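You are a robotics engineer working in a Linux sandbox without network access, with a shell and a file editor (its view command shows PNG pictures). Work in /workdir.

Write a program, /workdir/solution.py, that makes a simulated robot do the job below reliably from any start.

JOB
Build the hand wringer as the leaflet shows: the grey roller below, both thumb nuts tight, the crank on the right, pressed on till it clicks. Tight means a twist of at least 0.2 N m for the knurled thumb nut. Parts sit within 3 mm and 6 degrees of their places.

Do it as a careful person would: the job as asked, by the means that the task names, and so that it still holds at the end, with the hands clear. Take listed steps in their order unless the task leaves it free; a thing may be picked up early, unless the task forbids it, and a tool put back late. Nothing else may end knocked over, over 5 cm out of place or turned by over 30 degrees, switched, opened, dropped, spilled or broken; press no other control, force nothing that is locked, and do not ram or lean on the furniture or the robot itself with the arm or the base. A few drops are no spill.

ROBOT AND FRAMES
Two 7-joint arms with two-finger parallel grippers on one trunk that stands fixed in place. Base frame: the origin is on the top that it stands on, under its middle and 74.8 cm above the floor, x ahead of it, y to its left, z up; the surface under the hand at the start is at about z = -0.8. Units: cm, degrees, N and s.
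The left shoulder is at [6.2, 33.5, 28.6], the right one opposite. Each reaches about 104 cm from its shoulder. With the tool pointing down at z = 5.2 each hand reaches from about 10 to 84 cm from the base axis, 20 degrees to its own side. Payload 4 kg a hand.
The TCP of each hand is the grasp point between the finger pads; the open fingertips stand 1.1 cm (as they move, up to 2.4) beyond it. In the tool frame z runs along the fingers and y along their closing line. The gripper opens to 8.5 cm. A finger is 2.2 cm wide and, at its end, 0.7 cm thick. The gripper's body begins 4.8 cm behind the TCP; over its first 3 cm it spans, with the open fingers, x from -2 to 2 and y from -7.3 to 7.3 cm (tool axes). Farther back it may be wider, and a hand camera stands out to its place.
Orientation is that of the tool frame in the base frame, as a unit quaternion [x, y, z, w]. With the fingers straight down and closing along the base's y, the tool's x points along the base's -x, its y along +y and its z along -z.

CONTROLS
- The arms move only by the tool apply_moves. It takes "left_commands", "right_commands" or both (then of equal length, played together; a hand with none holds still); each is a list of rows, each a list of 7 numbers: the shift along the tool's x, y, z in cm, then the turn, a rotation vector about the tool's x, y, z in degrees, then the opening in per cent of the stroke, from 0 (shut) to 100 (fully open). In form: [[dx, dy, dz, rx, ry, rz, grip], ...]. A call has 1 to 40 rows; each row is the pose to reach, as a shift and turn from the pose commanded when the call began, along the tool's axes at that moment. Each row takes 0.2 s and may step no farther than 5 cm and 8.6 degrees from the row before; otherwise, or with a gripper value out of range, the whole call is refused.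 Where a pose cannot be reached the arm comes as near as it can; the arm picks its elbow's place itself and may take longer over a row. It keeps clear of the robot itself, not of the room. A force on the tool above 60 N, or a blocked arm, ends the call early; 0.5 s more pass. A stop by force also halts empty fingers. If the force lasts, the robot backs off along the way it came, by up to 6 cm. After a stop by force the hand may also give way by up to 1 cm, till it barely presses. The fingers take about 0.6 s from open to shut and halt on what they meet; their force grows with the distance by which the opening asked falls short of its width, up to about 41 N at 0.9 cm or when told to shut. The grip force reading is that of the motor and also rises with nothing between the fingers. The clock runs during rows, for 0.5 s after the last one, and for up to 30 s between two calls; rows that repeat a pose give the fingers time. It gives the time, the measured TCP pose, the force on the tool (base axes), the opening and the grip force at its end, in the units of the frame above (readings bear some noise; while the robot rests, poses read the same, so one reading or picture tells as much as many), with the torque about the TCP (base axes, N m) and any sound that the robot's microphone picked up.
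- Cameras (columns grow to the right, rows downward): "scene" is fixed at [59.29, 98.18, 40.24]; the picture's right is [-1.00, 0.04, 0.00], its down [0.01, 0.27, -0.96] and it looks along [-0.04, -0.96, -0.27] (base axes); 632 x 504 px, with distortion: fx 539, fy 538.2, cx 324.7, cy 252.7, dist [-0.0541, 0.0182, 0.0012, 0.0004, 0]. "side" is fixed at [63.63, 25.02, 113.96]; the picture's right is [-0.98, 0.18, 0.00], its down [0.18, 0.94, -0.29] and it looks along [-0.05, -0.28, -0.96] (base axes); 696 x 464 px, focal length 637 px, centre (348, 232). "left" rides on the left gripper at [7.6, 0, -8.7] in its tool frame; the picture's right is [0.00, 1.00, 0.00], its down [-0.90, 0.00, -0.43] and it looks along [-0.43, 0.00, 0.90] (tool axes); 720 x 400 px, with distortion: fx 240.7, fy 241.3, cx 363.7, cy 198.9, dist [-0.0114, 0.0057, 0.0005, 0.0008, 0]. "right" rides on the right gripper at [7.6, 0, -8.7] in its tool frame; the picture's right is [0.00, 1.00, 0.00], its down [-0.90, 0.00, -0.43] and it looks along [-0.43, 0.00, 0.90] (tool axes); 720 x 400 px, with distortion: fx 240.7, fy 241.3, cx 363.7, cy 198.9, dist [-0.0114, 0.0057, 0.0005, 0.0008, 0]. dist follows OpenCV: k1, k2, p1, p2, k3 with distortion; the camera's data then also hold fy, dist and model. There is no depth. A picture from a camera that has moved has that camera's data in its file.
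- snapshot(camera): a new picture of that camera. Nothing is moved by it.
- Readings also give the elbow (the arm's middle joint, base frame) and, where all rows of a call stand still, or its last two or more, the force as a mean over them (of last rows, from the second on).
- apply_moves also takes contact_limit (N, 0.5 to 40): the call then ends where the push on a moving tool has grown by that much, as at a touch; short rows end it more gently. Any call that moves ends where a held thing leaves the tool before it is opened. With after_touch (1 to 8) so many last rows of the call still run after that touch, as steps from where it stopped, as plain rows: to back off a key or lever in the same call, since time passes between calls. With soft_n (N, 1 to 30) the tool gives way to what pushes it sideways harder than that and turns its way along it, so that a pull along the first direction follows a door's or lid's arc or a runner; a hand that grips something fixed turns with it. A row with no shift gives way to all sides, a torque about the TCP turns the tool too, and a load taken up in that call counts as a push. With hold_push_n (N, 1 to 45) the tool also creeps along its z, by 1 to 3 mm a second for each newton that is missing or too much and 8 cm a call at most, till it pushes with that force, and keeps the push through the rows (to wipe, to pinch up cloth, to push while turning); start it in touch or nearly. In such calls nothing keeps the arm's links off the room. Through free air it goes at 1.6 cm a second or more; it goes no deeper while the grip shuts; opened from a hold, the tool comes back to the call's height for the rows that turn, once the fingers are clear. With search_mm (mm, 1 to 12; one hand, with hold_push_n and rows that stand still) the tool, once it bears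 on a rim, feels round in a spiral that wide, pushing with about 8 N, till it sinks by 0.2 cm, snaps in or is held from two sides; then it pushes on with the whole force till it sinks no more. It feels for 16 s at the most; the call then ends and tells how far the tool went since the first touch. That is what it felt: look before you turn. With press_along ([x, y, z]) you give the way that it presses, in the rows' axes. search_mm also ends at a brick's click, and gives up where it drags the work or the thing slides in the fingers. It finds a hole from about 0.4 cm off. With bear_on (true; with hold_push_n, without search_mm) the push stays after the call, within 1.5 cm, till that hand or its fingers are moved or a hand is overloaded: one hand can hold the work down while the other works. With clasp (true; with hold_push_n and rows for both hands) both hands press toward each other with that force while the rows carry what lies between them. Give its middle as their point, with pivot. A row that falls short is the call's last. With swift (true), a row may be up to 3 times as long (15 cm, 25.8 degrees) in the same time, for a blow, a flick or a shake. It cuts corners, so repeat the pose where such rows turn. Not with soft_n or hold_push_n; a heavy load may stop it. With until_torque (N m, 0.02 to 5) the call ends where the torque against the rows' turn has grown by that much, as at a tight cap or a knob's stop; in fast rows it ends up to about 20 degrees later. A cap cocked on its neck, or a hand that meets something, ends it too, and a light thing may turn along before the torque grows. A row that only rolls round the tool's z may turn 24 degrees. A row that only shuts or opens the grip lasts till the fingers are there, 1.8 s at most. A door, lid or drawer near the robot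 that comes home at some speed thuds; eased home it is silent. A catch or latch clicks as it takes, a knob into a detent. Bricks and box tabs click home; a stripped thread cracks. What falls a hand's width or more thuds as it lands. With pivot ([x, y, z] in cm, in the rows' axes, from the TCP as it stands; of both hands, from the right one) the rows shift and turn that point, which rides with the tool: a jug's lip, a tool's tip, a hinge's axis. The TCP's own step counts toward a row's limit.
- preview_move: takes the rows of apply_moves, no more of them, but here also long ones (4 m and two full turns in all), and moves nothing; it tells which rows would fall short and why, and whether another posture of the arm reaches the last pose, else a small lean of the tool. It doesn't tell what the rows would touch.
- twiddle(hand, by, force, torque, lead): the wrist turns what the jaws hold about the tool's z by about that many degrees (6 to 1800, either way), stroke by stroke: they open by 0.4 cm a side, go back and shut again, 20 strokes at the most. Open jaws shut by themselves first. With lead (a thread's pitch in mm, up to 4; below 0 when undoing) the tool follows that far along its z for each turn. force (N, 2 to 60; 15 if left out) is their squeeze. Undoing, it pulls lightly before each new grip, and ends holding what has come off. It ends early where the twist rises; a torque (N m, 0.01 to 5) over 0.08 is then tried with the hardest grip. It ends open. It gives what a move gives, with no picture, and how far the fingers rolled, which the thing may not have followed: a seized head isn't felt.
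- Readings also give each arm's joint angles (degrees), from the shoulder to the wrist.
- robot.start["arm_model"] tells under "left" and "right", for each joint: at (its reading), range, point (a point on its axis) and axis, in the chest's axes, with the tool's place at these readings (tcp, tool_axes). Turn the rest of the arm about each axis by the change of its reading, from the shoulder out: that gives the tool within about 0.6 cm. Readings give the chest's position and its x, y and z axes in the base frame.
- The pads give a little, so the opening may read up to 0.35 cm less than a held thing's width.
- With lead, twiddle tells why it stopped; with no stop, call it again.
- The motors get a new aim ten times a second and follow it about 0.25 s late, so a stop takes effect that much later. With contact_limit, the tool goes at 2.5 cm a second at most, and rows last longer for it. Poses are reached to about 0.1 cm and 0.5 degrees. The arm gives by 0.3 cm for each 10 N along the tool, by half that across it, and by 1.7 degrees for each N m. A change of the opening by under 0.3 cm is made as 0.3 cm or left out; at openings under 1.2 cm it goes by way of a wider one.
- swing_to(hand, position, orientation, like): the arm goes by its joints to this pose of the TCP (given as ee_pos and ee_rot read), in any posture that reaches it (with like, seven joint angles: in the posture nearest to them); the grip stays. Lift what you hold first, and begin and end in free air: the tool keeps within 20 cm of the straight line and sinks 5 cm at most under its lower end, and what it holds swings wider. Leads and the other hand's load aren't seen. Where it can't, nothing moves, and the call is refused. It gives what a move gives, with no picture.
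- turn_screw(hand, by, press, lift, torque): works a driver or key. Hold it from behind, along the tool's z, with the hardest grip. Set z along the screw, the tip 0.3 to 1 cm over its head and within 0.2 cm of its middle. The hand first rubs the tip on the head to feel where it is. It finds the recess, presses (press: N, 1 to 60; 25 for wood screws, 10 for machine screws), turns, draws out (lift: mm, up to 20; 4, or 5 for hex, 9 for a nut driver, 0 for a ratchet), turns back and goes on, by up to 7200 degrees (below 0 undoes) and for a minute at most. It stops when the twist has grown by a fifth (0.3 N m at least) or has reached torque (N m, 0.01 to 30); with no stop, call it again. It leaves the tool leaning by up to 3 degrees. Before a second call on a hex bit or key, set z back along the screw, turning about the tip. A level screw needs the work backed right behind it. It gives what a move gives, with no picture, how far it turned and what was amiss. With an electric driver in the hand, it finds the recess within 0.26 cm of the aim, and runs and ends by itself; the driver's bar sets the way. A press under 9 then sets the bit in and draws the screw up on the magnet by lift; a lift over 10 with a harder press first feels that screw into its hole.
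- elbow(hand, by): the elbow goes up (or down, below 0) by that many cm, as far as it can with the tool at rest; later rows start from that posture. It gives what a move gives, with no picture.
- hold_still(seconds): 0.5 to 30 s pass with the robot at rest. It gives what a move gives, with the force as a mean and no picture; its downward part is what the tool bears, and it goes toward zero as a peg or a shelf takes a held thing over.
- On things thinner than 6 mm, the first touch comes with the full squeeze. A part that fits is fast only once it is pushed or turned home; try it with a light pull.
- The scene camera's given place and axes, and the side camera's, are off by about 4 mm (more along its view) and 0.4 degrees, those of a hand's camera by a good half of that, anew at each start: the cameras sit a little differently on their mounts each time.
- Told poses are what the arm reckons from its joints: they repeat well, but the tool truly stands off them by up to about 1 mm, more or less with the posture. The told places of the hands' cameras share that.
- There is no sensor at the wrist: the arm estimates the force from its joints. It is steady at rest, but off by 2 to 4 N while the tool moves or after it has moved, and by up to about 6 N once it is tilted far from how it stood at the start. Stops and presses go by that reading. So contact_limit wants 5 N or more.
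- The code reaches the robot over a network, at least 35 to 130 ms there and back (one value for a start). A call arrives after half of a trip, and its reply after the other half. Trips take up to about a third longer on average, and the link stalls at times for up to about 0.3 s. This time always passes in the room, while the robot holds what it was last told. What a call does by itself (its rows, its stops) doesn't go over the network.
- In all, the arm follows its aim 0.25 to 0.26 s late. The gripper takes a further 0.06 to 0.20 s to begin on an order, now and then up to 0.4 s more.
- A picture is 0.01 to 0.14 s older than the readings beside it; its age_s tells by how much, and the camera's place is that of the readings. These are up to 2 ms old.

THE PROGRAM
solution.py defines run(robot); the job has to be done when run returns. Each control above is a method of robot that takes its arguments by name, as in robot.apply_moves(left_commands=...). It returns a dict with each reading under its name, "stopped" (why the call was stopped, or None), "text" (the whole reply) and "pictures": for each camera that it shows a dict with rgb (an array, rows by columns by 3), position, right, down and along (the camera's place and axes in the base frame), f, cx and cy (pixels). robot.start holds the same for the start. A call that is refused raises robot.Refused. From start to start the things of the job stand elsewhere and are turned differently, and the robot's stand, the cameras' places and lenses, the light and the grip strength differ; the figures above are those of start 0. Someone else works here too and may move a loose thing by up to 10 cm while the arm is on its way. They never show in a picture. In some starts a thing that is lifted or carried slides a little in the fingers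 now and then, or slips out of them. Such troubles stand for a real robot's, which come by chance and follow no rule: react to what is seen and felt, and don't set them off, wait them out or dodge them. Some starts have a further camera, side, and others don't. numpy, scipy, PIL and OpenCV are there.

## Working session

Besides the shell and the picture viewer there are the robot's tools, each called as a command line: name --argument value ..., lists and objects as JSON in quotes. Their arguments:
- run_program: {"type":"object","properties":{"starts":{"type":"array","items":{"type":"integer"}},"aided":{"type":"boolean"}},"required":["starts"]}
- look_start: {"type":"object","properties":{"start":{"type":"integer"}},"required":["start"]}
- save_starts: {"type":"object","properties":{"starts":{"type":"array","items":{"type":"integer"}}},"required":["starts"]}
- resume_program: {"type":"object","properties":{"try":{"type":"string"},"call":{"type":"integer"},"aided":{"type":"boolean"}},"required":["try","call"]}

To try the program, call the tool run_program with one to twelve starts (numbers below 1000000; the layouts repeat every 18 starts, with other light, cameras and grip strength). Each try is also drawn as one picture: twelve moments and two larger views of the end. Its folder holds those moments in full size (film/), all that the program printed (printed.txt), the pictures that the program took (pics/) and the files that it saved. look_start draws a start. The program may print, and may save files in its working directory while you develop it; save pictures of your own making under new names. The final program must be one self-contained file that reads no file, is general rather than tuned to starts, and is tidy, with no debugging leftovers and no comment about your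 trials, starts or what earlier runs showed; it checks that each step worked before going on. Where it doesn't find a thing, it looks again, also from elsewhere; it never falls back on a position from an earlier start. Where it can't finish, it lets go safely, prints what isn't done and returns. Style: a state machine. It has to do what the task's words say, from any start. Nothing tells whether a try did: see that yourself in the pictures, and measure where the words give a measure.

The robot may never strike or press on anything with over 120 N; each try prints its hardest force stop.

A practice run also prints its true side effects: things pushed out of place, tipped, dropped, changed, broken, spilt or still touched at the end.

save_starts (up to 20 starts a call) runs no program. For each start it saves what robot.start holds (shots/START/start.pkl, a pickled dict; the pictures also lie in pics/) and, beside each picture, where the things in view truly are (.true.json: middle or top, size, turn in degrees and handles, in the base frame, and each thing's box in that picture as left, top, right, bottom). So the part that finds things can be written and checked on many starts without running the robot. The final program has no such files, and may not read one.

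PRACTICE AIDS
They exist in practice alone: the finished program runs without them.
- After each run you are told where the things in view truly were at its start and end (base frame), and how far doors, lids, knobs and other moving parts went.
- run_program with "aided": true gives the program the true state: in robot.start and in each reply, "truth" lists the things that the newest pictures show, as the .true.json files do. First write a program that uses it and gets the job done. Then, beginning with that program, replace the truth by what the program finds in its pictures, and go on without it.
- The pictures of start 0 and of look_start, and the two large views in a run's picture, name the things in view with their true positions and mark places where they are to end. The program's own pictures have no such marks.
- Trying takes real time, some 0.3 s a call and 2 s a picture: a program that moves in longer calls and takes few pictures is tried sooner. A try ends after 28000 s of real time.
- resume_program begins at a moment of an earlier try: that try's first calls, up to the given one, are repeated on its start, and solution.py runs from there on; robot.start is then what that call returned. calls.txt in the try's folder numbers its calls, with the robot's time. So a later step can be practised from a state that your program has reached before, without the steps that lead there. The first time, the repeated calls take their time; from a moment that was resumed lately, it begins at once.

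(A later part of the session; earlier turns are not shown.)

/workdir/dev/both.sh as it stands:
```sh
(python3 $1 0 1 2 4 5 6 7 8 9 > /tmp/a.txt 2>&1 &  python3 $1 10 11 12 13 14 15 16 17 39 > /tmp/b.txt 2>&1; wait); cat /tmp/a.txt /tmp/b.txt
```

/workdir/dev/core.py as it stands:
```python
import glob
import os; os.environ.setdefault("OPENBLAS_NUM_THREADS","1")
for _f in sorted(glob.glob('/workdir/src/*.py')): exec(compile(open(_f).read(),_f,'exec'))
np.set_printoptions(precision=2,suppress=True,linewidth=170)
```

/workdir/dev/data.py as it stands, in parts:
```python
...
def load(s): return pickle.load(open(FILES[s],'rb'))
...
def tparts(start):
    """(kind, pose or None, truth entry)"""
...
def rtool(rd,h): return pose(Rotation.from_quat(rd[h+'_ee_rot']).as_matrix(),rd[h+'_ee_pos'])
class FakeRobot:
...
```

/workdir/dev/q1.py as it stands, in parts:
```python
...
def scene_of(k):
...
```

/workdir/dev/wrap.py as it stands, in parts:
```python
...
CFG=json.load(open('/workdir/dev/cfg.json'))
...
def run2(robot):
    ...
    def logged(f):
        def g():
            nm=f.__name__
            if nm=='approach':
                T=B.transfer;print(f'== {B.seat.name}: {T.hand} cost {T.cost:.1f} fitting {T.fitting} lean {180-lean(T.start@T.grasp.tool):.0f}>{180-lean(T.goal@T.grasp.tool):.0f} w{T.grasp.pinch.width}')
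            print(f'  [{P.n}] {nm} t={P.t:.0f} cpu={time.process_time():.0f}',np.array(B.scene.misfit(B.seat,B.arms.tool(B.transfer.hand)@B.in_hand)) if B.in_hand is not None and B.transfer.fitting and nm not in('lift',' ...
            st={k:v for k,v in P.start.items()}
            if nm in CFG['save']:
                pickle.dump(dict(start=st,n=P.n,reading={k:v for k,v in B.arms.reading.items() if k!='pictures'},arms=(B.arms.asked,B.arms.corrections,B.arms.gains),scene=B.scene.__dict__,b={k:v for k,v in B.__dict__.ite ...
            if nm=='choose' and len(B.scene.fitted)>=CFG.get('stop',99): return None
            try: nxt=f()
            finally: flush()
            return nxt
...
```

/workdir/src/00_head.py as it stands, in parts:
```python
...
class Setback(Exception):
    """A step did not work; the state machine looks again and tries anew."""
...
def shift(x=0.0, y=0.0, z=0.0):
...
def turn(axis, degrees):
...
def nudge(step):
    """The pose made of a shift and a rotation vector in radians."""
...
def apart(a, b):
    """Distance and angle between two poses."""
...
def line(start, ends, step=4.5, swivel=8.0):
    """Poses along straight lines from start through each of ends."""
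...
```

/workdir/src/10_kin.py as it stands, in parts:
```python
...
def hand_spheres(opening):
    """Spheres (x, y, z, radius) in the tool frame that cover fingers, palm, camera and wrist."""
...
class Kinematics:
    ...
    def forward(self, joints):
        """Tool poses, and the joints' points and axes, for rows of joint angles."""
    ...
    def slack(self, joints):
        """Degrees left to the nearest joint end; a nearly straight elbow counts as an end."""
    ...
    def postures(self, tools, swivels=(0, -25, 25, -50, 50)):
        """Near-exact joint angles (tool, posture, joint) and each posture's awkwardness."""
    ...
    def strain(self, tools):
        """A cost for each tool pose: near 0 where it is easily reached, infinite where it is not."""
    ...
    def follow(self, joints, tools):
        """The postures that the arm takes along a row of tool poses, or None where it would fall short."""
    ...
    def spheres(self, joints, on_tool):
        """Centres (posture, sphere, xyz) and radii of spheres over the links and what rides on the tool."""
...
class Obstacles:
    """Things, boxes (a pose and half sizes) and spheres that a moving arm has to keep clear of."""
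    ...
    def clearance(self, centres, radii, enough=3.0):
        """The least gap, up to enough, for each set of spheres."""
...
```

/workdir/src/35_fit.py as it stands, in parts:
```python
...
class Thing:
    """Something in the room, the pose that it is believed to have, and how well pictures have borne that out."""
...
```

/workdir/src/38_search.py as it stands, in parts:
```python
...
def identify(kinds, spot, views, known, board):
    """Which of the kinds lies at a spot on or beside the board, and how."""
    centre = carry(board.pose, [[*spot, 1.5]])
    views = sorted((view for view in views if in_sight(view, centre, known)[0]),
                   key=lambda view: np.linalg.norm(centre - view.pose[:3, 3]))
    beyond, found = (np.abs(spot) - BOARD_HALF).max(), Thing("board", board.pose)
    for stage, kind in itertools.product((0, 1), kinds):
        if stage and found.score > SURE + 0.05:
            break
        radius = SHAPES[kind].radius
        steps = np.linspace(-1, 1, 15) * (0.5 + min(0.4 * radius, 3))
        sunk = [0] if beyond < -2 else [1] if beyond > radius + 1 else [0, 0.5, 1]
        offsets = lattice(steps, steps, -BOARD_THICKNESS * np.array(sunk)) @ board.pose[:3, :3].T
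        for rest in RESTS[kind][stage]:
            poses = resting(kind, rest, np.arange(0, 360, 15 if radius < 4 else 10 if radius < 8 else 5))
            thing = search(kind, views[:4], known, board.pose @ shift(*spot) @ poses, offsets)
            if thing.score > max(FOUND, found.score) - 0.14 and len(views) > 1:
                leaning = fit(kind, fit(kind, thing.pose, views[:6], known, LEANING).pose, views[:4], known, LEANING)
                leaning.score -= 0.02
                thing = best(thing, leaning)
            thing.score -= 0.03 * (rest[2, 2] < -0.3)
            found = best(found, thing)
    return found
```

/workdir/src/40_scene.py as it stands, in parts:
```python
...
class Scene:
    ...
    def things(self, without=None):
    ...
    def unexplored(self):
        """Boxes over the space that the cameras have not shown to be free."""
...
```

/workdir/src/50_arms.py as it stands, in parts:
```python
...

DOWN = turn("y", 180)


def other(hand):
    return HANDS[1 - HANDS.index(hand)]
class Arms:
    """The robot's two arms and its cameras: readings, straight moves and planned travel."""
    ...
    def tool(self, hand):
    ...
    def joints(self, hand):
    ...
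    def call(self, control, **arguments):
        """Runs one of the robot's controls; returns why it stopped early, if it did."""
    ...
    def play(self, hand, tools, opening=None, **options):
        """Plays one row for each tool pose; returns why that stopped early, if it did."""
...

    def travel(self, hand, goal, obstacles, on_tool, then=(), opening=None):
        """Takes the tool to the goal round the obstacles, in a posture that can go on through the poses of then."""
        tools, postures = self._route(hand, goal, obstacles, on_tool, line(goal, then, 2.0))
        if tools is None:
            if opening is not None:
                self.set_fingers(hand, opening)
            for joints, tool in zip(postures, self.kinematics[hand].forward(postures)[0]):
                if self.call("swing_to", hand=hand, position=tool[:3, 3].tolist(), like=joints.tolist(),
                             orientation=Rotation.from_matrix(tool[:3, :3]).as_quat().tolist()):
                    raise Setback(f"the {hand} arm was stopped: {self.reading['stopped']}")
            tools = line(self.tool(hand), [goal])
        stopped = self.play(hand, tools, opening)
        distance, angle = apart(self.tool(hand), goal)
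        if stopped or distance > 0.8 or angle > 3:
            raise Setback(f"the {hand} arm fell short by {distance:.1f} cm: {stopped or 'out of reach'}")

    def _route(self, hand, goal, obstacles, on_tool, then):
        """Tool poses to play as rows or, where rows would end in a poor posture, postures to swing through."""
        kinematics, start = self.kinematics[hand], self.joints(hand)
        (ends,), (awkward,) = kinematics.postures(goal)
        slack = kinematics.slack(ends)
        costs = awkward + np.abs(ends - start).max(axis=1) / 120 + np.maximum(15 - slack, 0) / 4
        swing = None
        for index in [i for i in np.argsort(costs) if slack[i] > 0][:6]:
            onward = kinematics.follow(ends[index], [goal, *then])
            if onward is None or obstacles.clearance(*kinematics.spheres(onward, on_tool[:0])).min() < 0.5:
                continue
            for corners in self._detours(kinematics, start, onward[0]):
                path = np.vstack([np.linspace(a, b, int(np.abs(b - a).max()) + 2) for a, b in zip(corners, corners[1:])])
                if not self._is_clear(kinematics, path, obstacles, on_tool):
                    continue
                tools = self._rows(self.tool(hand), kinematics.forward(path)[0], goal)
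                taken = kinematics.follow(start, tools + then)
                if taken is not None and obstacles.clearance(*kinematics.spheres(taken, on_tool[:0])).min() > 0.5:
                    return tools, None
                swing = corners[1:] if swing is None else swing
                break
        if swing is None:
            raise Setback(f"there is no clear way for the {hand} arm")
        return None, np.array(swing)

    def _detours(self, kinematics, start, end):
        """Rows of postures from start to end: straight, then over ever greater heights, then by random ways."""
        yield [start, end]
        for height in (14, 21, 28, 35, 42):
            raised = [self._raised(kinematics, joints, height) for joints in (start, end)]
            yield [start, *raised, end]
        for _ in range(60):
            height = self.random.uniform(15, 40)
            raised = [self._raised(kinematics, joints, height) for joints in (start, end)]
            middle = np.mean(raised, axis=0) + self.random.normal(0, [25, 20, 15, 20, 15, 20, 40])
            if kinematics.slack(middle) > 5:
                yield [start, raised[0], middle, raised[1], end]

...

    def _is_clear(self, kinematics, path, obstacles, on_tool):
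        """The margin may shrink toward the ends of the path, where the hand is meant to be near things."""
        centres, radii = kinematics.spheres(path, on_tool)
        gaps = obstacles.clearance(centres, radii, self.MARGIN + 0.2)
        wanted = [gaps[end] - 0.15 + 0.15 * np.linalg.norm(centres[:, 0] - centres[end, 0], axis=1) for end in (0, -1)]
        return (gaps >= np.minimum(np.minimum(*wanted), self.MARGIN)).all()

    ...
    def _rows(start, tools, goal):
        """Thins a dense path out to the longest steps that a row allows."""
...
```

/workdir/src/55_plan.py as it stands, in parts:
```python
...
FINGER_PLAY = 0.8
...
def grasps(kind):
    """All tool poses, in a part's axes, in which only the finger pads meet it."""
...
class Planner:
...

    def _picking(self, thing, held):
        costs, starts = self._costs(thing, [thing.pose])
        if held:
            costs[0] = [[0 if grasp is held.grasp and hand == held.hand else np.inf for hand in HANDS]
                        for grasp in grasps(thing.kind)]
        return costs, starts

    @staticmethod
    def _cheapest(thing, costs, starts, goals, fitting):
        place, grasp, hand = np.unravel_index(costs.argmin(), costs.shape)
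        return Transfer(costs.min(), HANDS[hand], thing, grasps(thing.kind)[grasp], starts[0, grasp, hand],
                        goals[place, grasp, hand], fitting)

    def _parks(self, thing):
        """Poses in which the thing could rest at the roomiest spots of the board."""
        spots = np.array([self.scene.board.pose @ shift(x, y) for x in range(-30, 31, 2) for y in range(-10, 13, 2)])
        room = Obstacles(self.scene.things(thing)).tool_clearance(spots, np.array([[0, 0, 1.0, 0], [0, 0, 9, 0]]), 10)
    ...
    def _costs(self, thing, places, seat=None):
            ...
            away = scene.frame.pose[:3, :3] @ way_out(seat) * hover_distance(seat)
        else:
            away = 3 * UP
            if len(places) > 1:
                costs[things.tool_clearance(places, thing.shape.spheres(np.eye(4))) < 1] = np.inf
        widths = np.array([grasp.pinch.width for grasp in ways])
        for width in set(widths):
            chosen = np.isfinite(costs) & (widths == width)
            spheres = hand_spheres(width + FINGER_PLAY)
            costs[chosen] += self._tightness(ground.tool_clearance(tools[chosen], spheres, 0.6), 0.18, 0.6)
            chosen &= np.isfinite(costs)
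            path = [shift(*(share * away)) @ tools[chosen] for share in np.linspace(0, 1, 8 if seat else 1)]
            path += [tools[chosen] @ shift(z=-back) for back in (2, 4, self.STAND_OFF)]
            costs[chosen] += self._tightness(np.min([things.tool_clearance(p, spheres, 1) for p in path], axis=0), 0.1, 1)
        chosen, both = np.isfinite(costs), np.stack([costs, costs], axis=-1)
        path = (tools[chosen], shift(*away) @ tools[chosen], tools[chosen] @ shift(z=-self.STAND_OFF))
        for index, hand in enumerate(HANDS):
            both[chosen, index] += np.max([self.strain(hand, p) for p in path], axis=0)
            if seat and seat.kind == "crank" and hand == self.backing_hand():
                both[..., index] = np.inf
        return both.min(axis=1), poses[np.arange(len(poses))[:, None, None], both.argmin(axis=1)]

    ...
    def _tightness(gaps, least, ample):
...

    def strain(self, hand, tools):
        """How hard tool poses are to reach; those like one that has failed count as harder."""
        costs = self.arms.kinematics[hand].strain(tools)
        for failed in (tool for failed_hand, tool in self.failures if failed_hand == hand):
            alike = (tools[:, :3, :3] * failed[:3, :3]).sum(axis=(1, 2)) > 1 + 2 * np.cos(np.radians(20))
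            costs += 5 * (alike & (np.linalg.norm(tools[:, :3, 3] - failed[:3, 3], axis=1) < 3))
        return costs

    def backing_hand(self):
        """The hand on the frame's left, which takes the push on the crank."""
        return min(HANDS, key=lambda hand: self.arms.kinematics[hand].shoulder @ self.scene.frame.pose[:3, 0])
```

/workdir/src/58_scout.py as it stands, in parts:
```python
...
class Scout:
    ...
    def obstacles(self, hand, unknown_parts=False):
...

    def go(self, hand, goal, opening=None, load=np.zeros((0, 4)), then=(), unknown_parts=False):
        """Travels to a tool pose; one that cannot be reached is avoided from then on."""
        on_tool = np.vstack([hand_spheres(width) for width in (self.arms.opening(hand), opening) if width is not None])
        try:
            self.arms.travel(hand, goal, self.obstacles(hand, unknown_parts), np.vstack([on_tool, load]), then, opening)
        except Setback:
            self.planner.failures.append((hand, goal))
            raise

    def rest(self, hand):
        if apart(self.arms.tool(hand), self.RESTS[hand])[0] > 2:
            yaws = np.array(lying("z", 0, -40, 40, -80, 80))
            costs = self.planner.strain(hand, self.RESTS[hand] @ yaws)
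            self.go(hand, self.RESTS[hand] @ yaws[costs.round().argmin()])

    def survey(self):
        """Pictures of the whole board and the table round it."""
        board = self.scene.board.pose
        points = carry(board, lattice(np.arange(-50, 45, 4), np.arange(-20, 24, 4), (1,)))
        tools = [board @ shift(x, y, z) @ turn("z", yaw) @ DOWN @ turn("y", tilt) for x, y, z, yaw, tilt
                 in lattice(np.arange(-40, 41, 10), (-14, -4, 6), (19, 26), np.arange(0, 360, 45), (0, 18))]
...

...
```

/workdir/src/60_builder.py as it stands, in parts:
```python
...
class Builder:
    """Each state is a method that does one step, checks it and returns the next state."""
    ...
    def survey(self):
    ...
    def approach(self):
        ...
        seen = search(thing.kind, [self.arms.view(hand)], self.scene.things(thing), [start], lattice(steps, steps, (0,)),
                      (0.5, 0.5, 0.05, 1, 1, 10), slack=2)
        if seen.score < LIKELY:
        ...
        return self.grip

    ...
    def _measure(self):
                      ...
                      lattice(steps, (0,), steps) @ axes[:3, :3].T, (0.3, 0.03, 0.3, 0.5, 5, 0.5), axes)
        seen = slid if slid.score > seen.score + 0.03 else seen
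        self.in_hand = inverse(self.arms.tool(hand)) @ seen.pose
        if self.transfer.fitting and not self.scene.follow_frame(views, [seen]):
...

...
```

```bash
cd /workdir/dev && python3 ov.py 013_start8 106 111 113 117 124 126 130 103 -k 4 -s 4 -c 45; cat > st.py <<'E'
from data import *
def builder(path):
    d=pickle.load(open(glob.glob('/workdir/runs/'+path)[0],'rb'));B=Builder(FakeRobot(d['start']))
    B.arms.reading=d['reading'];B.arms.asked,B.arms.corrections,B.arms.gains=d['arms'];B.scene.__dict__.update(d['scene']);B.__dict__.update(d['b'])
    if B.transfer: B.transfer=B.transfer._replace(grasp=min(grasps(B.transfer.thing.kind),key=lambda g:np.abs(g.tool-B.transfer.grasp.tool).sum()))
    return B
E
```

```text
(no output)
```

View /workdir/v/a.png

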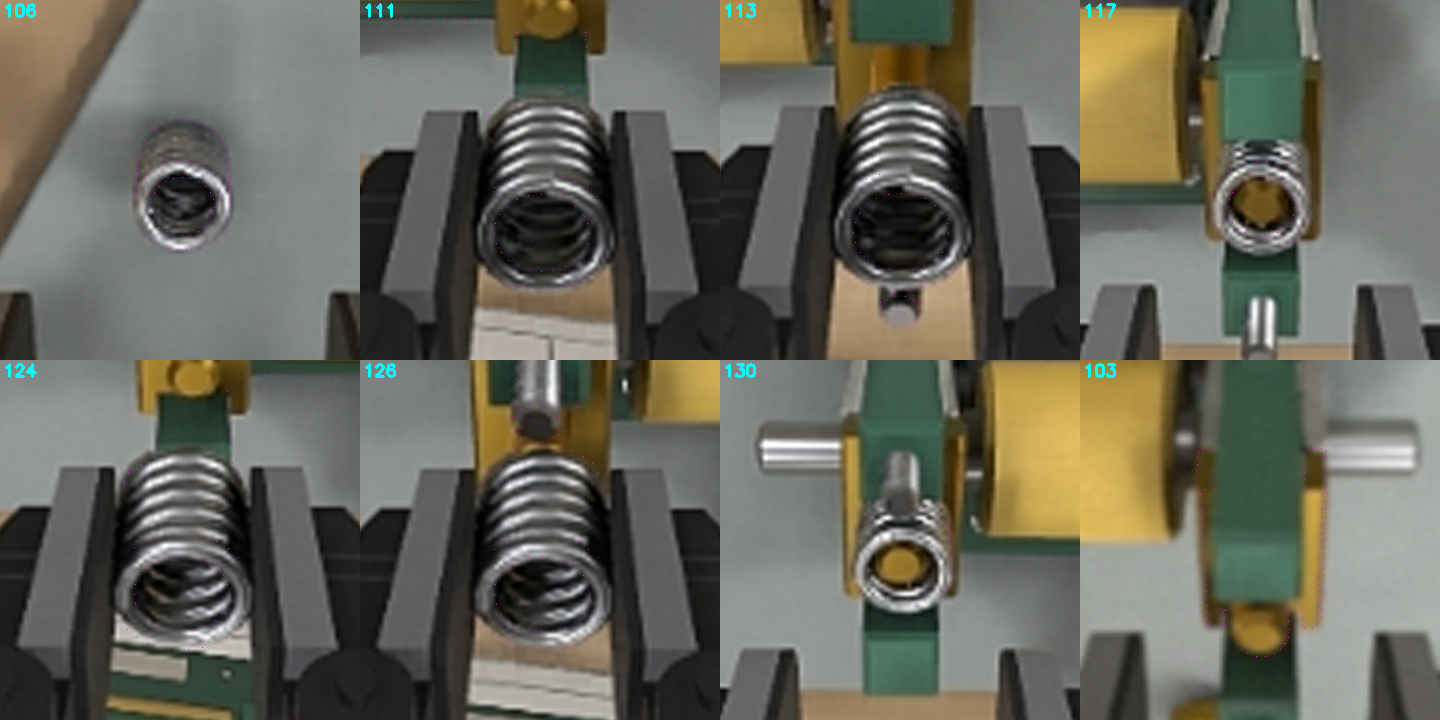

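View /workdir/runs/013_start8/film.png

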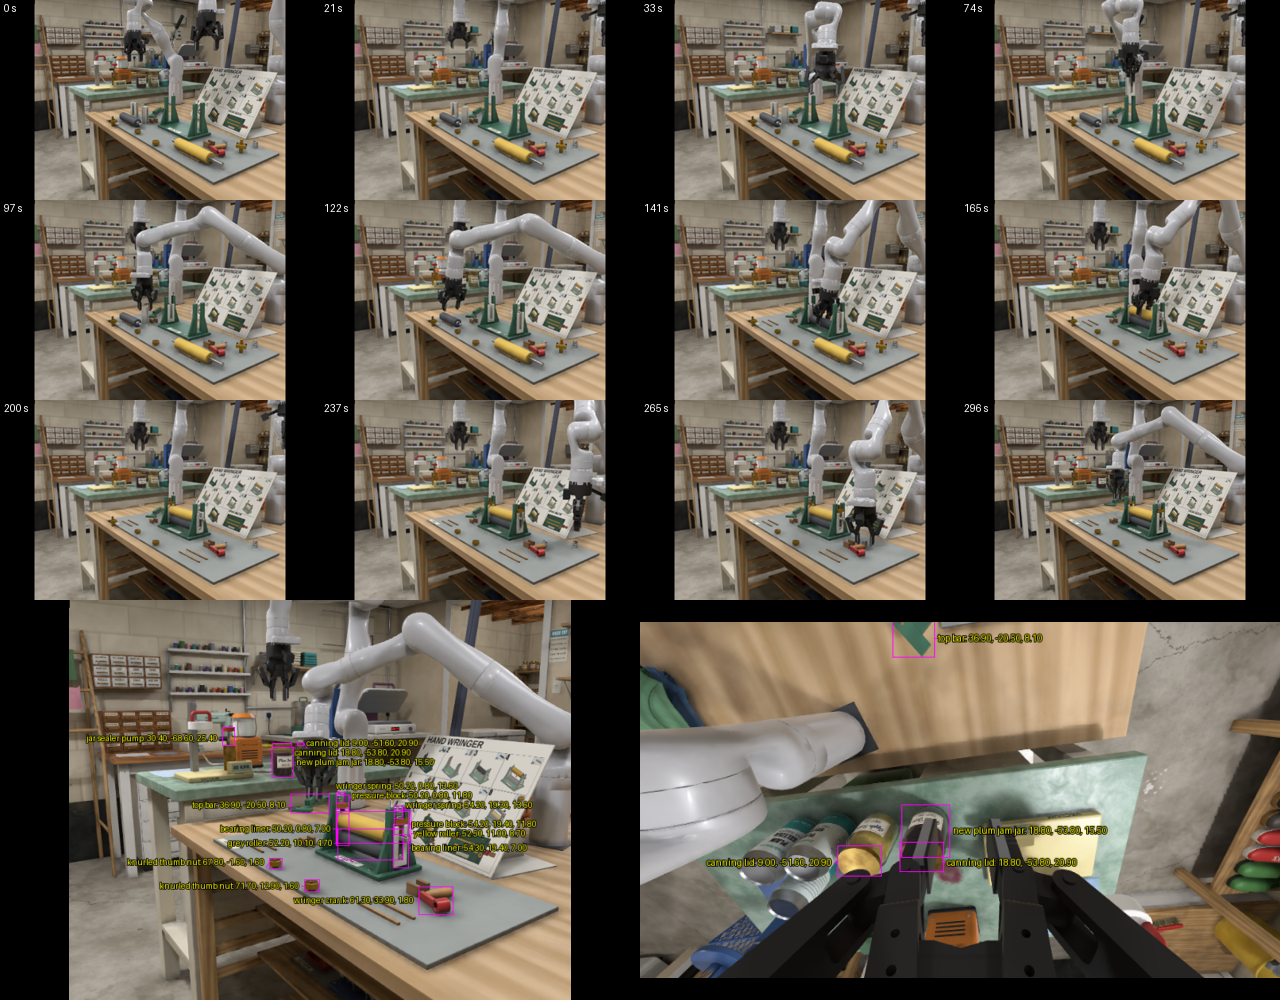

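```bash
cd /workdir/dev && cat > k1.py <<'E'
"""offline kinematic run of the whole job (no physics, perception = belief)"""
from data import *
import core,sys,time
from q1 import scene_of
class Kin:
    class Refused(Exception): pass
    def __init__(s,start):
        s.start=start;s.r={k:v for k,v in start.items() if k!='pictures'};s.k=Arms(s).kinematics;s.rows=0;s.swings=0;s.short=0
    def set(s,h,q):
        T=s.k[h].forward(q)[0][0];s.r={**s.r,h+'_joint angles':list(q),h+'_ee_pos':list(T[:3,3]),h+'_ee_rot':list(Rotation.from_matrix(T[:3,:3]).as_quat()),'stopped':None,'text':'click'}
    def apply_moves(s,**k):
        for h in HANDS:
            if h+'_commands' in k:
                R=np.array(k[h+'_commands']);T=rtool(s.r,h);s.rows+=len(R)+2.5
                for r in R:
                    q=s.k[h].follow(s.r[h+'_joint angles'],line(rtool(s.r,h),[T@nudge([*r[:3],*np.radians(r[3:6])])],2.5,5))
                    if q is None: s.short+=1;break
                    s.set(h,q[-1])
                s.r[h+'_opening']=R[-1,6]*.085 if R[-1,6]>0 else s.B.transfer.grasp.pinch.width if h==s.B.transfer.hand else 0
        return s.r
    def swing_to(s,hand,like,**k): s.swings+=1;s.set(hand,np.array(like));return s.r
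def believe(kind,P): t=Thing(kind,P);t.score=.8;return t
core.search=lambda kind,views,others,poses,*a,**k: believe(kind,poses[len(poses)//2])
core.fit=lambda kind,guess,*a,**k: believe(kind,guess)
def sim(k):
    S,A=scene_of(k);R=Kin(A.robot.start);B=R.B=Builder(R);B.scene.__dict__.update(S.__dict__);B.arms.view=lambda *a:None;B.surveys=2
    for kind,P,t in tparts(R.start):
        if P is not None and min([np.linalg.norm(x.middle-t['centre']) for x in B.scene.loose])>1:
            B.scene.loose=[x for x in B.scene.loose if x.kind!=kind or min(np.linalg.norm(x.middle-q['centre']) for _,_,q in tparts(R.start))<1]+[Thing(kind,P)]
    for t in B.scene.loose: t.score=.8
    return B,R
if __name__=='__main__':
  for k in map(int,sys.argv[1:]):
    B,R=sim(k);t0=time.time();B.scout.survey();B.find_frame=B.choose;B.run()
    print(k,f'cpu {time.time()-t0:.0f}s moves {R.rows*.2:.0f}s swings {R.swings} short {R.short} fitted {len(B.scene.fitted)}',flush=True)
E
sh both.sh k1.py | grep -v "^not done"
```

```text
0 cpu 14s moves 304s swings 0 short 0 fitted 12
right liner: there is no clear way for the right arm
1 cpu 13s moves 86s swings 0 short 0 fitted 1
top bar: there is no clear way for the left arm
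2 cpu 5s moves 213s swings 0 short 0 fitted 8
right liner: there is no clear way for the right arm
4 cpu 9s moves 64s swings 0 short 0 fitted 1
crank: there is no clear way for the left arm
5 cpu 13s moves 273s swings 0 short 0 fitted 11
yellow roller: there is no clear way for the right arm
6 cpu 50s moves 164s swings 3 short 0 fitted 3
yellow roller: there is no clear way for the right arm
7 cpu 19s moves 104s swings 0 short 0 fitted 3
8 cpu 14s moves 264s swings 0 short 0 fitted 12
yellow roller: there is no clear way for the right arm
9 cpu 23s moves 148s swings 0 short 0 fitted 3
right pressure block: there is no clear way for the right arm
10 cpu 15s moves 157s swings 1 short 0 fitted 5
11 cpu 26s moves 340s swings 0 short 0 fitted 12
yellow roller: there is no clear way for the right arm
12 cpu 24s moves 157s swings 0 short 0 fitted 3
crank: there is no clear way for the left arm
13 cpu 28s moves 309s swings 0 short 0 fitted 11
right liner: there is no clear way for the right arm
14 cpu 9s moves 71s swings 0 short 0 fitted 1
right pressure block: there is no clear way for the right arm
15 cpu 8s moves 148s swings 0 short 0 fitted 5
yellow roller: there is no clear way for the right arm
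16 cpu 7s moves 106s swings 0 short 0 fitted 3
17 cpu 7s moves 262s swings 0 short 0 fitted 12
39 cpu 15s moves 323s swings 3 short 0 fitted 12
```

```bash
cd /workdir/dev && cat > k2.py <<'E'
from k1 import *
orig=Arms._route
def dbg(self,hand,goal,obstacles,on_tool,then):
    try: return orig(self,hand,goal,obstacles,on_tool,then)
    except Setback:
        k=self.kinematics[hand];(ends,),(aw,)=k.postures(goal);print(' FAIL',hand,'from',self.tool(hand)[:3,3],self.joints(hand).round(),'to',goal[:3,3],k.strain(goal))
        names=[t.kind for t in B.scene.things()]+['ground']*2+['unexp']*len(B.scene.unexplored())+['arm']*30
        def worst(q):
            c,r=k.spheres(q,on_tool);g=[]
            for b in obstacles.boxes: o=Obstacles();o.boxes=[b];g.append(o.clearance(c[0][:,None],np.zeros(1),20)-r)
            g=np.array(g);i,j=np.unravel_index(g.argmin(),g.shape);return f'{g.min():.1f} {names[i]} sphere{j-len(on_tool)}'
        print('  start',worst(self.joints(hand)))
        for i in np.argsort(aw):
            if k.slack(ends[i])>0 and aw[i]<3: print('   ',ends[i].round(),aw[i].round(1),k.follow(ends[i],[goal,*then]) is not None,worst(ends[i]))
        raise
Arms._route=dbg
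for k in map(int,sys.argv[1:]):
    B,R=sim(k);B.scout.survey();B.find_frame=B.choose;print(k);B.run()
E
(python3 k2.py 1 2 5 16 > /tmp/a.txt & python3 k2.py 4 10 15 14 > /tmp/b.txt; wait); cat /tmp/a.txt /tmp/b.txt | grep -v "^not done"
```

```text
1
 FAIL right from [ 29.99 -41.98  37.99] [ -6.  -8.  12. 101.   2.  88.  88.] to [22.26 18.23  8.64] [0.35]
  start 6.7 column sphere0
    [ 74.  68.  -0.  39.   3. 103.   5.] 0.0 True -1.8 arm sphere-82
    [ 66.  70. -27.  39.  23. 106.  -5.] 1.0 True -1.8 arm sphere-82
    [ 81.  70.  27.  39. -18. 105.  14.] 1.0 True -1.6 arm sphere-82
    [ 61.  74. -52.  39.  44. 111. -13.] 2.0 True -1.8 arm sphere-82
    [ 87.  74.  52.  39. -39. 109.  23.] 2.0 True -1.5 arm sphere-82
right liner: there is no clear way for the right arm
2
 FAIL left from [54.64  4.97 20.91] [34. 38.  8. 70. -5. 72. 21.] to [ 19.33 -27.87   9.59] [0.]
  start 2.8 frame sphere-140
    [ 74.  62.   0.  44.  -7.  84. 145.] 0.0 True -1.3 arm sphere-82
    [ 83.  64.  28.  44. -30.  87. 155.] 1.0 True -1.5 arm sphere-82
    [ 66.  64. -28.  44.  17.  85. 135.] 1.0 True -1.0 arm sphere-82
    [ 89.  69.  54.  44. -53.  94. 163.] 2.0 True -1.7 arm sphere-82
    [ 59.  69. -54.  44.  40.  90. 125.] 2.0 True -0.7 arm sphere-82
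top bar: there is no clear way for the left arm
5
 FAIL left from [38.19  0.28 24.11] [ 30.  26. -24.  88.  11.  68.  54.] to [15.23  3.95  9.74] [0.]
  start 4.5 nut sphere-142
    [  85.   24.    0.  126.   20.   38. -115.] 0.0 True 1.0 mast sphere-82
    [120.  32.  49. 126. -18.  37. -74.] 1.0 True -2.3 mast sphere6
    [  49.   32.  -49.  126.   46.   51. -144.] 1.0 True 0.8 mast sphere-82
    [133.  48.  76. 126. -45.  51. -44.] 2.0 True -4.4 mast sphere6
    [  36.   48.  -76.  126.   59.   71. -161.] 2.0 True 1.0 mast sphere-82
    [ -47.  -48. -104.  126.  -45.   51.  -44.] 2.7 True -4.6 mast sphere7
    [-144.  -48.  104.  126.   59.   71. -161.] 2.7 True -0.4 mast sphere-82
crank: there is no clear way for the left arm
16
 FAIL right from [33.41 22.26  9.76] [  74.   56.    9.   58.    8.   71. -108.] to [42.83 -1.29 19.54] [0.]
  start 3.0 arm sphere-60
    [ 50.  29.   0.  92.  17.  60. -95.] 0.0 True 1.7 frame sphere-37
    [  23.   35.  -43.   92.   41.   70. -115.] 1.0 True 1.9 frame sphere-37
    [ 77.  35.  43.  92. -10.  58. -72.] 1.0 True 1.2 frame sphere-43
    [  11.   47.  -72.   92.   58.   85. -128.] 2.0 True 2.0 frame sphere-37
    [ 89.  47.  72.  92. -34.  66. -50.] 2.0 True -0.1 mast sphere3
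    [-169.  -47.  108.   92.   58.   85. -128.] 2.9 True 1.5 frame sphere-56
    [ -91.  -47. -108.   92.  -34.   66.  -50.] 2.9 True -2.5 mast sphere3
yellow roller: there is no clear way for the right arm
4
 FAIL right from [ 30.01 -41.97  37.98] [-23.  -8.  -2. 100.  -0.  88.  91.] to [ 79.02 -17.36   8.08] [2.9]
  start 6.8 column sphere0
    [ 24.  78.   0.  17.  30.  85. -91.] 0.0 True 1.8 leaflet sphere1
    [ 21.  78. -25.  17.  55.  88. -94.] 1.0 True 1.7 leaflet sphere1
    [ 27.  78.  25.  17.   5.  83. -87.] 1.0 True 1.3 leaflet sphere1
    [ 18.  80. -51.  17.  80.  91. -95.] 2.0 True 0.9 leaflet sphere1
    [ 30.  80.  51.  17. -20.  84. -82.] 2.0 True 0.4 leaflet sphere1
    [  18.   80.  -51.   17. -100.  -91.   85.] 2.5 True 0.9 leaflet sphere1
    [  21.   78.  -25.   17. -125.  -88.   86.] 2.7 True 1.7 leaflet sphere1
    [  24.   78.    0.   17. -150.  -85.   89.] 3.0 True 1.8 leaflet sphere1
right liner: there is no clear way for the right arm
10
 FAIL right from [57.34 -6.41 11.18] [ 34.  47.  12.  73. -10.  61. -64.] to [29.07 30.57  8.17] [0.]
  start 2.6 block sphere-86
    [ 70.  63.   0.  43.  -0.  74. -78.] 0.0 True -0.2 arm sphere-47
    [ 62.  65. -28.  43.  25.  76. -89.] 1.0 True -0.2 arm sphere-47
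    [ 79.  65.  28.  43. -25.  76. -68.] 1.0 True -0.1 arm sphere-47
    [ 55.  70. -54.  43.  50.  83. -97.] 2.0 True -0.2 arm sphere-47
    [ 85.  70.  54.  43. -50.  83. -59.] 2.0 True -0.1 arm sphere-47
right pressure block: there is no clear way for the right arm
15
 FAIL right from [ 29.99 -41.95  37.97] [ -9.  -8.  10. 101.   1.  88.  88.] to [28.52 26.9  10.73] [0.]
  start 6.8 column sphere0
    [69. 55. -0. 55. -0. 70.  7.] 0.0 True 1.3 arm sphere-82
    [ 58.  58. -29.  55.  26.  73.  -7.] 1.0 True 1.2 arm sphere-82
    [ 81.  58.  29.  55. -26.  73.  20.] 1.0 True 1.4 arm sphere-82
    [ 50.  64. -56.  55.  49.  81. -18.] 2.0 True 1.2 arm sphere-82
    [ 89.  64.  56.  55. -50.  81.  31.] 2.0 True -0.2 mast sphere2
right pressure block: there is no clear way for the right arm
14
 FAIL right from [42.1   1.56  9.61] [  81.   62.   38.   70.    6.   78. -122.] to [53.15 24.75 26.62] [0.]
  start 3.6 frame sphere-88
    [67. 54.  0. 45. 45. 71. 96.] 0.0 True -2.3 arm sphere-74
    [ 57.  56. -29.  45.  69.  80.  90.] 1.0 True -2.0 arm sphere-74
    [ 77.  56.  29.  45.  19.  65. 106.] 1.0 True -2.4 arm sphere-74
    [ 84.  61.  57.  45.  -8.  64. 118.] 2.0 True -2.4 arm sphere-74
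    [ 50.  61. -57.  45. -88. -91. -92.] 2.0 True -1.7 arm sphere-74
    [  57.   56.  -29.   45. -111.  -80.  -90.] 2.0 True -2.0 arm sphere-74
    [ 50.  61. -57.  45.  92.  91.  88.] 2.1 True -1.7 arm sphere-74
    [  67.   54.    0.   45. -135.  -71.  -84.] 2.2 True -2.3 arm sphere-74
right liner: there is no clear way for the right arm
```

```bash
cd /workdir && python3 - <<'E'
p='src/55_plan.py';s=open(p).read()
s=s.replace('''            both[chosen, index] += np.max([self.strain(hand, p) for p in path], axis=0)
''','''            strains = [self.strain(hand, tools[chosen]), *map(self.arms.kinematics[hand].strain, path)]
            both[chosen, index] += np.max(strains, axis=0)
''').replace("path = (tools[chosen], shift(*away)","path = (shift(*away)")
a=s.index('    def strain(');b=s.index('    def backing_hand')
s=s[:a]+'''    def strain(self, hand, tools):
        """How hard tool poses are to reach past the tall things and the other arm; those that failed count more."""
        kinematics, idle = self.arms.kinematics[hand], other(hand)
        costs = kinematics.strain(tools)
        within = np.isfinite(costs)
        centres, radii = kinematics.spheres(kinematics.postures(tools[within], (0,))[0][:, 0], NO_SPHERES)
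        resting_arm = [(shift(x, y, 60), (7, 7, 25)) for x, y, _ in (self.arms.kinematics[idle].shoulder, AT_REST[idle][:3, 3])]
        tall = Obstacles([thing for thing in self.scene.things() if thing.shape.high[2] > 15], resting_arm)
        across = -centres[:, -1, 1] * np.sign(kinematics.shoulder[1])
        costs[within] += self._tightness(tall.clearance(centres, radii, 5), 0.8, 5) + np.maximum(across, 0) / 20
        for failed in (tool for failed_hand, tool in self.failures if failed_hand == hand):
            alike = (tools[:, :3, :3] * failed[:3, :3]).sum(axis=(1, 2)) > 1 + 2 * np.cos(np.radians(20))
            costs += 5 * (alike & (np.linalg.norm(tools[:, :3, 3] - failed[:3, 3], axis=1) < 3))
        return costs

'''+s[b:]
open(p,'w').write(s)
p='src/50_arms.py';s=open(p).read()
s=s.replace('DOWN = turn("y", 180)\n','DOWN = turn("y", 180)\nAT_REST = {hand: shift(22, side * 50, 42) @ turn("z", 180) @ DOWN for hand, side in zip(HANDS, (1, -1))}\nNO_SPHERES = np.zeros((0, 4))\n').replace("on_tool[:0]","NO_SPHERES")
open(p,'w').write(s)
p='src/58_scout.py';s=open(p).read()
a=s.index('    RESTS =');b=s.index('    def __init__');s=s[:a]+s[b:]
s=s.replace("self.RESTS","AT_REST").replace("load=np.zeros((0, 4))","load=NO_SPHERES").replace("failures.append((hand, goal))","failures.append((hand, then[0] if then else goal))")
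a=s.index('            yaws = np.array');b=s.index('    def survey')
s=s[:a]+"            self.go(hand, AT_REST[hand])\n\n"+s[b:]
open(p,'w').write(s)
E
cd dev; sh both.sh k2.py | grep -v "^not done"
```

```text
0
1
 FAIL right from [51.9  18.4   8.57] [  90.   70.   40.   72.   34.   44. -111.] to [ 22. -50.  42.] [0.]
  start -0.8 mast sphere2
    [-47. -11.   0.  95.  -0.  96.  47.] 0.0 True 6.6 column sphere0
    [ 16. -17.  42.  95.  11.  98.  26.] 1.0 True 6.2 column sphere0
    [-109.  -17.  -42.   95.  -11.   98.   68.] 1.0 True 6.1 column sphere0
    [ 44. -29.  48.  95.  22. 104.   6.] 2.0 True 5.0 column sphere0
    [-138.  -29.  -48.   95.  -22.  104.   88.] 2.0 True 4.8 column sphere0
right liner: there is no clear way for the right arm
2
4
5
 FAIL left from [38.19  0.28 24.11] [39. 24. -9. 89.  4. 67. 61.] to [15.23  3.95  9.74] [0.]
  start 4.5 nut sphere-142
    [  85.   24.    0.  126.   20.   38. -115.] 0.0 True 1.0 mast sphere-82
    [120.  32.  49. 126. -18.  37. -74.] 1.0 True -2.3 mast sphere6
    [  49.   32.  -49.  126.   46.   51. -144.] 1.0 True 0.8 mast sphere-82
    [133.  48.  76. 126. -45.  51. -44.] 2.0 True -4.4 mast sphere6
    [  36.   48.  -76.  126.   59.   71. -161.] 2.0 True 1.0 mast sphere-82
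    [ -47.  -48. -104.  126.  -45.   51.  -44.] 2.7 True -4.6 mast sphere7
    [-144.  -48.  104.  126.   59.   71. -161.] 2.7 True -0.4 mast sphere-82
crank: there is no clear way for the left arm
6
7
8
9
10
11
12
13
 FAIL left from [36.53 -0.21 23.13] [  71.   25.   34.   93.  -15.   67. -106.] to [25.97  7.68  8.77] [0.]
  start 4.5 nut sphere-141
    [ 43.  29.  -0. 118. -13.  44. -13.] 0.0 True 0.5 nut sphere-91
    [ 74.  36.  44. 118. -39.  54.  16.] 1.0 True -0.1 nut sphere-91
    [ 12.  36. -44. 118.  20.  45. -47.] 1.0 True 1.1 nut sphere-91
    [ 88.  51.  72. 118. -55.  72.  34.] 2.0 True -0.2 nut sphere-91
    [ -1.  51. -72. 118.  44.  58. -73.] 2.0 True 1.5 nut sphere-91
    [ -92.  -51. -108.  118.  -55.   72.   34.] 2.9 True -1.8 mast sphere3
crank: there is no clear way for the left arm
14
15
16
17
39
```

```bash
cd /workdir && python3 - <<'E'
p='src/50_arms.py';s=open(p).read()
a=s.index('    def travel(');b=s.index('    def _detours')
s=s[:a]+'''    def travel(self, hand, goal, obstacles, on_tool, then=(), opening=None):
        """Takes the tool to the goal round the obstacles, in a posture that can go on through the poses of then."""
        merit, tools, postures = -np.inf, None, None
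        for route in self._routes(hand, goal, obstacles, on_tool, line(goal, then, 2.0)):
            if route[0] > merit:
                merit, tools, postures = route
            if merit >= self.MARGIN:
                break
        if postures is None:
            raise Setback(f"there is no clear way for the {hand} arm")
        if tools is None:
            self.play(hand, [self.tool(hand)], opening)
            for joints, tool in zip(postures, self.kinematics[hand].forward(postures)[0]):
                if self.call("swing_to", hand=hand, position=tool[:3, 3].tolist(), like=joints.tolist(),
                             orientation=Rotation.from_matrix(tool[:3, :3]).as_quat().tolist()):
                    raise Setback(f"the {hand} arm was stopped: {self.reading['stopped']}")
            tools = line(self.tool(hand), [goal])
        stopped = self.play(hand, tools, opening)
        distance, angle = apart(self.tool(hand), goal)
        if stopped or distance > 0.8 or angle > 3:
            raise Setback(f"the {hand} arm fell short by {distance:.1f} cm: {stopped or 'out of reach'}")

    def _routes(self, hand, goal, obstacles, on_tool, then):
        """Ways as (merit, tool poses, postures); without tool poses where rows would lead to a poor posture."""
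        kinematics, start = self.kinematics[hand], self.joints(hand)
        (ends,), (awkward,) = kinematics.postures(goal)
        slack = kinematics.slack(ends)
        costs = awkward + np.abs(ends - start).max(axis=1) / 120 + np.maximum(15 - slack, 0) / 4
        for index in [i for i in np.argsort(costs) if slack[i] > 0][:6]:
            onward = kinematics.follow(ends[index], [goal, *then])
            if onward is None or obstacles.clearance(*kinematics.spheres(onward, NO_SPHERES)).min() < 0.3:
                continue
            for corners in self._detours(kinematics, start, onward[0]):
                path = np.vstack([np.linspace(a, b, int(np.abs(b - a).max()) + 2) for a, b in itertools.pairwise(corners)])
                margin = self._margin(kinematics, path, obstacles, on_tool, (0, -1))
                if margin < 0.4:
                    continue
                tools = self._rows(self.tool(hand), kinematics.forward(path)[0], goal)
                taken = kinematics.follow(start, tools + then)
                postures = np.array([b for a, b in itertools.pairwise(corners) if b is not a])
                if taken is not None and self._margin(kinematics, [start, *taken], obstacles, NO_SPHERES, (0,)) > 0.3:
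                    yield margin, tools, postures
                yield margin - 1, None, postures
                if margin >= self.MARGIN:
                    break

'''+s[b:]
a=s.index('    def _is_clear');b=s.index('    @staticmethod\n    def _rows')
s=s[:a]+'''    def _margin(self, kinematics, path, obstacles, on_tool, ends):
        """The gap that a path keeps; it may shrink toward the given ends, where the hand is meant to be near things."""
        centres, radii = kinematics.spheres(path, on_tool)
        gaps = obstacles.clearance(centres, radii, self.MARGIN + 0.2)
        excused = [gaps[end] - 0.15 + 0.15 * np.linalg.norm(centres[:, 0] - centres[end, 0], axis=1) for end in ends]
        return gaps[gaps < np.min(excused, axis=0)].min(initial=self.MARGIN)

'''+s[b:]
s=s.replace("for _ in range(60):","for _ in range(30):")
open(p,'w').write(s)
p='src/55_plan.py';s=open(p).read()
s=s.replace('''            spheres = hand_spheres(width + FINGER_PLAY)
''','''            spheres = hand_spheres(width + FINGER_PLAY)
            spheres[spheres[:, 2] < -9, 3] += 0.6
''')
open(p,'w').write(s)
E
cd dev; sed -i 's/^orig=Arms._route/orig=Arms.travel/; s/def dbg(self,hand,goal,obstacles,on_tool,then)/def dbg(self,hand,goal,obstacles,on_tool,then=(),opening=None)/; s/orig(self,hand,goal,obstacles,on_tool,then)/orig(self,hand,goal,obstacles,on_tool,then,opening)/; s/^Arms._route=dbg/Arms.travel=dbg/' k2.py; sh both.sh k1.py | grep -v "^not done"
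echo '{"save":["choose","recover","insert"],"stop":9,"resume":"/workdir/runs/013_start8/st130_choose.pkl"}' > cfg.json; head -3 ../runs/013_start8/calls.txt; tail -3 ../runs/013_start8/calls.txt
```

```text
0 cpu 14s moves 319s swings 0 short 0 fitted 12
1 cpu 24s moves 370s swings 1 short 0 fitted 12
2 cpu 8s moves 293s swings 0 short 0 fitted 12
4 cpu 25s moves 343s swings 0 short 0 fitted 12
5 cpu 11s moves 285s swings 0 short 0 fitted 12
6 cpu 32s moves 379s swings 0 short 0 fitted 12
7 cpu 12s moves 309s swings 0 short 0 fitted 12
8 cpu 7s moves 298s swings 0 short 0 fitted 12
9 cpu 22s moves 329s swings 0 short 0 fitted 12
10 cpu 20s moves 342s swings 0 short 0 fitted 12
11 cpu 27s moves 340s swings 0 short 0 fitted 12
12 cpu 19s moves 312s swings 0 short 0 fitted 12
13 cpu 23s moves 331s swings 0 short 0 fitted 12
14 cpu 29s moves 324s swings 0 short 0 fitted 12
15 cpu 11s moves 328s swings 0 short 0 fitted 12
16 cpu 8s moves 295s swings 0 short 0 fitted 12
17 cpu 8s moves 289s swings 0 short 0 fitted 12
39 cpu 16s moves 328s swings 0 short 0 fitted 12
1 5.3 s apply_moves
2 7.0 s apply_moves
3 7.1 s snapshot
133 293.6 s apply_moves
134 294.8 s apply_moves
135 296.2 s apply_moves
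```

```bash
cd /workdir && python3 - <<'E'
p='dev/wrap.py';s=open(p).read()
s=s.replace("if nm=='choose' and len(B.scene.fitted)>=CFG.get('stop',99): return None","if nm==CFG.get('at','choose') and len(B.scene.fitted)>=CFG.get('stop',99): return None")
open(p,'w').write(s)
p='src/38_search.py';s=open(p).read()
s=s.replace("leaning.score -= 0.02","leaning.score -= 0.035");open(p,'w').write(s)
p='src/60_builder.py';s=open(p).read()
s=s.replace("(0.5, 0.5, 0.05, 1, 1, 10)","(0.5, 0.5, 0.05, 2, 2, 10)")
s=s.replace("        seen = slid if slid.score > seen.score + 0.03 else seen\n","        if slid.score > seen.score + 0.03 + 0.05 * np.linalg.norm(slid.middle - seen.middle):\n            seen = slid\n");open(p,'w').write(s)
E
echo '{"save":["choose","recover","insert"],"stop":9,"at":"insert","resume":"/workdir/runs/013_start8/st130_choose.pkl"}' > dev/cfg.json
```

```text
(no output)
```

resume_program --try "013_start8" --call 130 --aided true

```text
start 8: the program ran to its end; ended at 321 s after 20 calls; force stops 0; side effects: pb bar is still touched; picture: runs/014_start8/film.png
truly, at the start (base frame, cm): bearing liner middle [51.9, -22.2, 4.8], turned -168.0 degrees; pressure block middle [67.0, -20.3, 2.3], turned 80.0 degrees; wringer spring middle [55.8, 32.0, 1.8], turned -98.0 degrees; bearing liner middle [54.9, -10.8, 4.8], turned 118.0 degrees; pressure block middle [57.0, 38.8, 3.2], turned 19.0 degrees; wringer spring middle [49.0, 40.5, 1.8], turned -115.0 degrees; grey roller middle [60.3, -15.8, 2.7], turned -12.0 degrees; yellow roller middle [70.2, 29.2, 2.7], turned -12.0 degrees; top bar middle [36.8, -20.5, 1.9], turned -155.0 degrees; knurled thumb nut middle [67.8, -1.6, 1.6], turned -39.0 degrees; knurled thumb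 nut middle [71.7, 12.9, 1.6], turned -136.0 degrees; wringer crank middle [61.3, 33.9, 1.8], turned -123.0 degrees; hand wringer leaflet middle [25.6, 18.0, 13.1], turned 68.0 degrees; wringer frame middle [52.2, 10.1, 8.6], turned 78.0 degrees; wringer board middle [56.1, 9.2, 1.3], turned 78.0 degrees; canning lid middle [18.8, -53.8, 20.9], turned 158.0 degrees
truly, at the end (base frame, cm): bearing liner middle [50.2, 0.8, 7.0], turned -102.0 degrees; pressure block middle [54.3, 19.3, 11.8], turned 77.0 degrees; wringer spring middle [54.2, 19.4, 13.6], turned -127.0 degrees; bearing liner middle [54.4, 19.4, 7.0], turned 78.0 degrees; pressure block middle [50.2, 0.8, 11.8], turned -103.0 degrees; wringer spring middle [50.1, 0.8, 13.6], turned 125.0 degrees; grey roller middle [52.2, 10.0, 4.7], turned -12.0 degrees; yellow roller middle [52.6, 11.0, 8.7], turned -12.0 degrees; top bar middle [52.3, 10.1, 16.0], turned -103.0 degrees; knurled thumb nut middle [67.8, -1.6, 1.6], turned -39.0 degrees; knurled thumb nut middle [71.7, 12.9, 1.6], turned -136.0 degrees; wringer crank middle [61.3, 33.9, 1.8], turned -123.0 degrees; wringer frame middle [52.2, 10.1, 8.6], turned 77.0 degrees; wringer board middle [56.1, 9.2, 1.3], turned 78.0 degrees; canning lid middle [18.8, -53.8, 20.9], turned 158.0 degrees; canning lid middle [9.0, -51.6, 20.9], turned 158.0 degrees
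truly, parts that move: jar sealer pump slides from 0 (shut) to 40 (open) mm: -0 at the start, -0 to -0 on the way, -0 at the end
top bar: it jams 0.3 cm short of its seat
not done: top bar, left thumb nut, right thumb nut, crank
```

```bash
cd /workdir; cut -c1-230 runs/014*/log.txt; cd dev; python3 ov.py 014_start8 $(ls ../runs/014*/ov | sed 's/.pkl//') -k 3 -s 0.7 -c 0
```

```text
  [130] choose t=0 cpu=1 
== top bar: left cost 2.2 fitting True lean 15>15 w1.6
  [130] approach t=0 cpu=1 
    search bar 0.84 err[ 0.06 -0.09  0.02] tilt3/0 yaw-0.4
  [133] grip t=288 cpu=1 
      #134 apply_moves left {'contact_limit': 8.0} F[2.3, 0.7, -1.1] M[-0.16, 0.57, 0.07] o3.56 p[37.41, -20.4, 4.24] 
  [135] lift t=294 cpu=1 
  [136] carry_over t=295 cpu=1 
    fit bar 0.65 d[ 0.01  0.02 -0.01][ 0.7 -0.1 -0. ] err[ 0.01  0.01 -0.  ] tilt1/1 yaw0.1
    search bar 0.65 err[0.   0.   0.18] tilt1/1 yaw0.1
    fit frame 0.76 d[-0.   -0.02  0.02][ 0.   0.  -0.2] err[ 0.04 -0.04 -0.01] tilt0/0 yaw-0.3
  [138] align t=300 cpu=2 [4.02 0.09 0.66]
      #139 apply_moves left {'contact_limit': 8.0} F[0.2, 0.6, -1.4] M[-0.04, 0.24, 0.1] o1.58 p[52.4, 10.66, 20.19] 
    fit bar 0.73 d[ 0.04 -0.03 -0.04][ 0.4 -0.1 -0. ] err[-0.03 -0.    0.02] tilt0/1 yaw0.6
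    search bar 0.74 err[-0.03 -0.    0.1 ] tilt1/1 yaw0.6
    fit frame 0.79 d[ 0.01 -0.03 -0.03][-0.   0.  -0.1] err[ 0.05 -0.07 -0.06] tilt0/0 yaw-0.4
  [140] insert t=301 cpu=2 [2.2  0.08 0.48]
      #141 apply_moves left {'contact_limit': 8.0} F[2.5, -0.3, -1.5] M[0.27, 0.46, -0.02] o1.58 p[52.37, 10.53, 18.26] stopped in row 15 (left hand): the force on the tool changed by as much as was asked; the commanded pose now l
    fit bar 0.73 d[-0.   -0.02 -0.04][-0.4 -0.2  0.1] err[ 0.01 -0.03  0.04] tilt1/1 yaw0.6
    search bar 0.74 err[ 0.01 -0.03  0.1 ] tilt1/1 yaw0.6
    fit frame 0.79 d[0.02 0.01 0.02][-0.   0.  -0.1] err[ 0.06 -0.06 -0.01] tilt0/0 yaw0.5
  [143] insert t=306 cpu=2 [2.17 0.09 0.6 ]
      #144 apply_moves left {'contact_limit': 12.0} F[2.0, 1.2, -3.2] M[-0.08, 0.58, -0.02] o1.58 p[52.48, 10.63, 18.26] stopped in row 16 (left hand): the force on the tool changed by as much as was asked; the commanded pose now 
    fit bar 0.71 d[ 0.01  0.01 -0.03][-0.6 -0.1 -0. ] err[0.02 0.03 0.07] tilt1/0 yaw0.4
    search bar 0.73 err[0.02 0.03 0.12] tilt1/0 yaw0.4
    fit frame 0.78 d[-0.   -0.01 -0.02][-0.   0.  -0.2] err[ 0.06 -0.08 -0.06] tilt0/0 yaw0.3
  [146] insert t=312 cpu=2 [2.24 0.05 0.57]
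      #147 apply_moves left {'contact_limit': 16.0} F[0.0, 0.8, 10.5] M[0.21, 0.49, 0.14] o1.58 p[52.42, 10.56, 18.24] 
    fit bar 0.77 d[ 0.01 -0.01 -0.04][-0.4 -0.3 -0.1] err[ 0.05 -0.04  0.07] tilt1/0 yaw0.4
    search bar 0.77 err[ 0.05 -0.04  0.09] tilt1/0 yaw0.4
    fit frame 0.79 d[ 0.   -0.01  0.01][-0.  0.  0.] err[ 0.06 -0.08 -0.02] tilt0/0 yaw0.4
  [149] insert t=317 cpu=3 [1.51 0.06 0.58]
      #150 apply_moves left {'contact_limit': 20.0} F[-0.1, 1.8, 13.4] M[0.33, 0.89, -0.05] o1.58 p[52.39, 10.62, 18.22] 
top bar: it jams 0.3 cm short of its seat
  [150] recover t=321 cpu=3 [0.3  0.05 0.45]
  [150] give_up t=321 cpu=3 [0.3  0.05 0.45]
not done: top bar, left thumb nut, right thumb nut, crank
```

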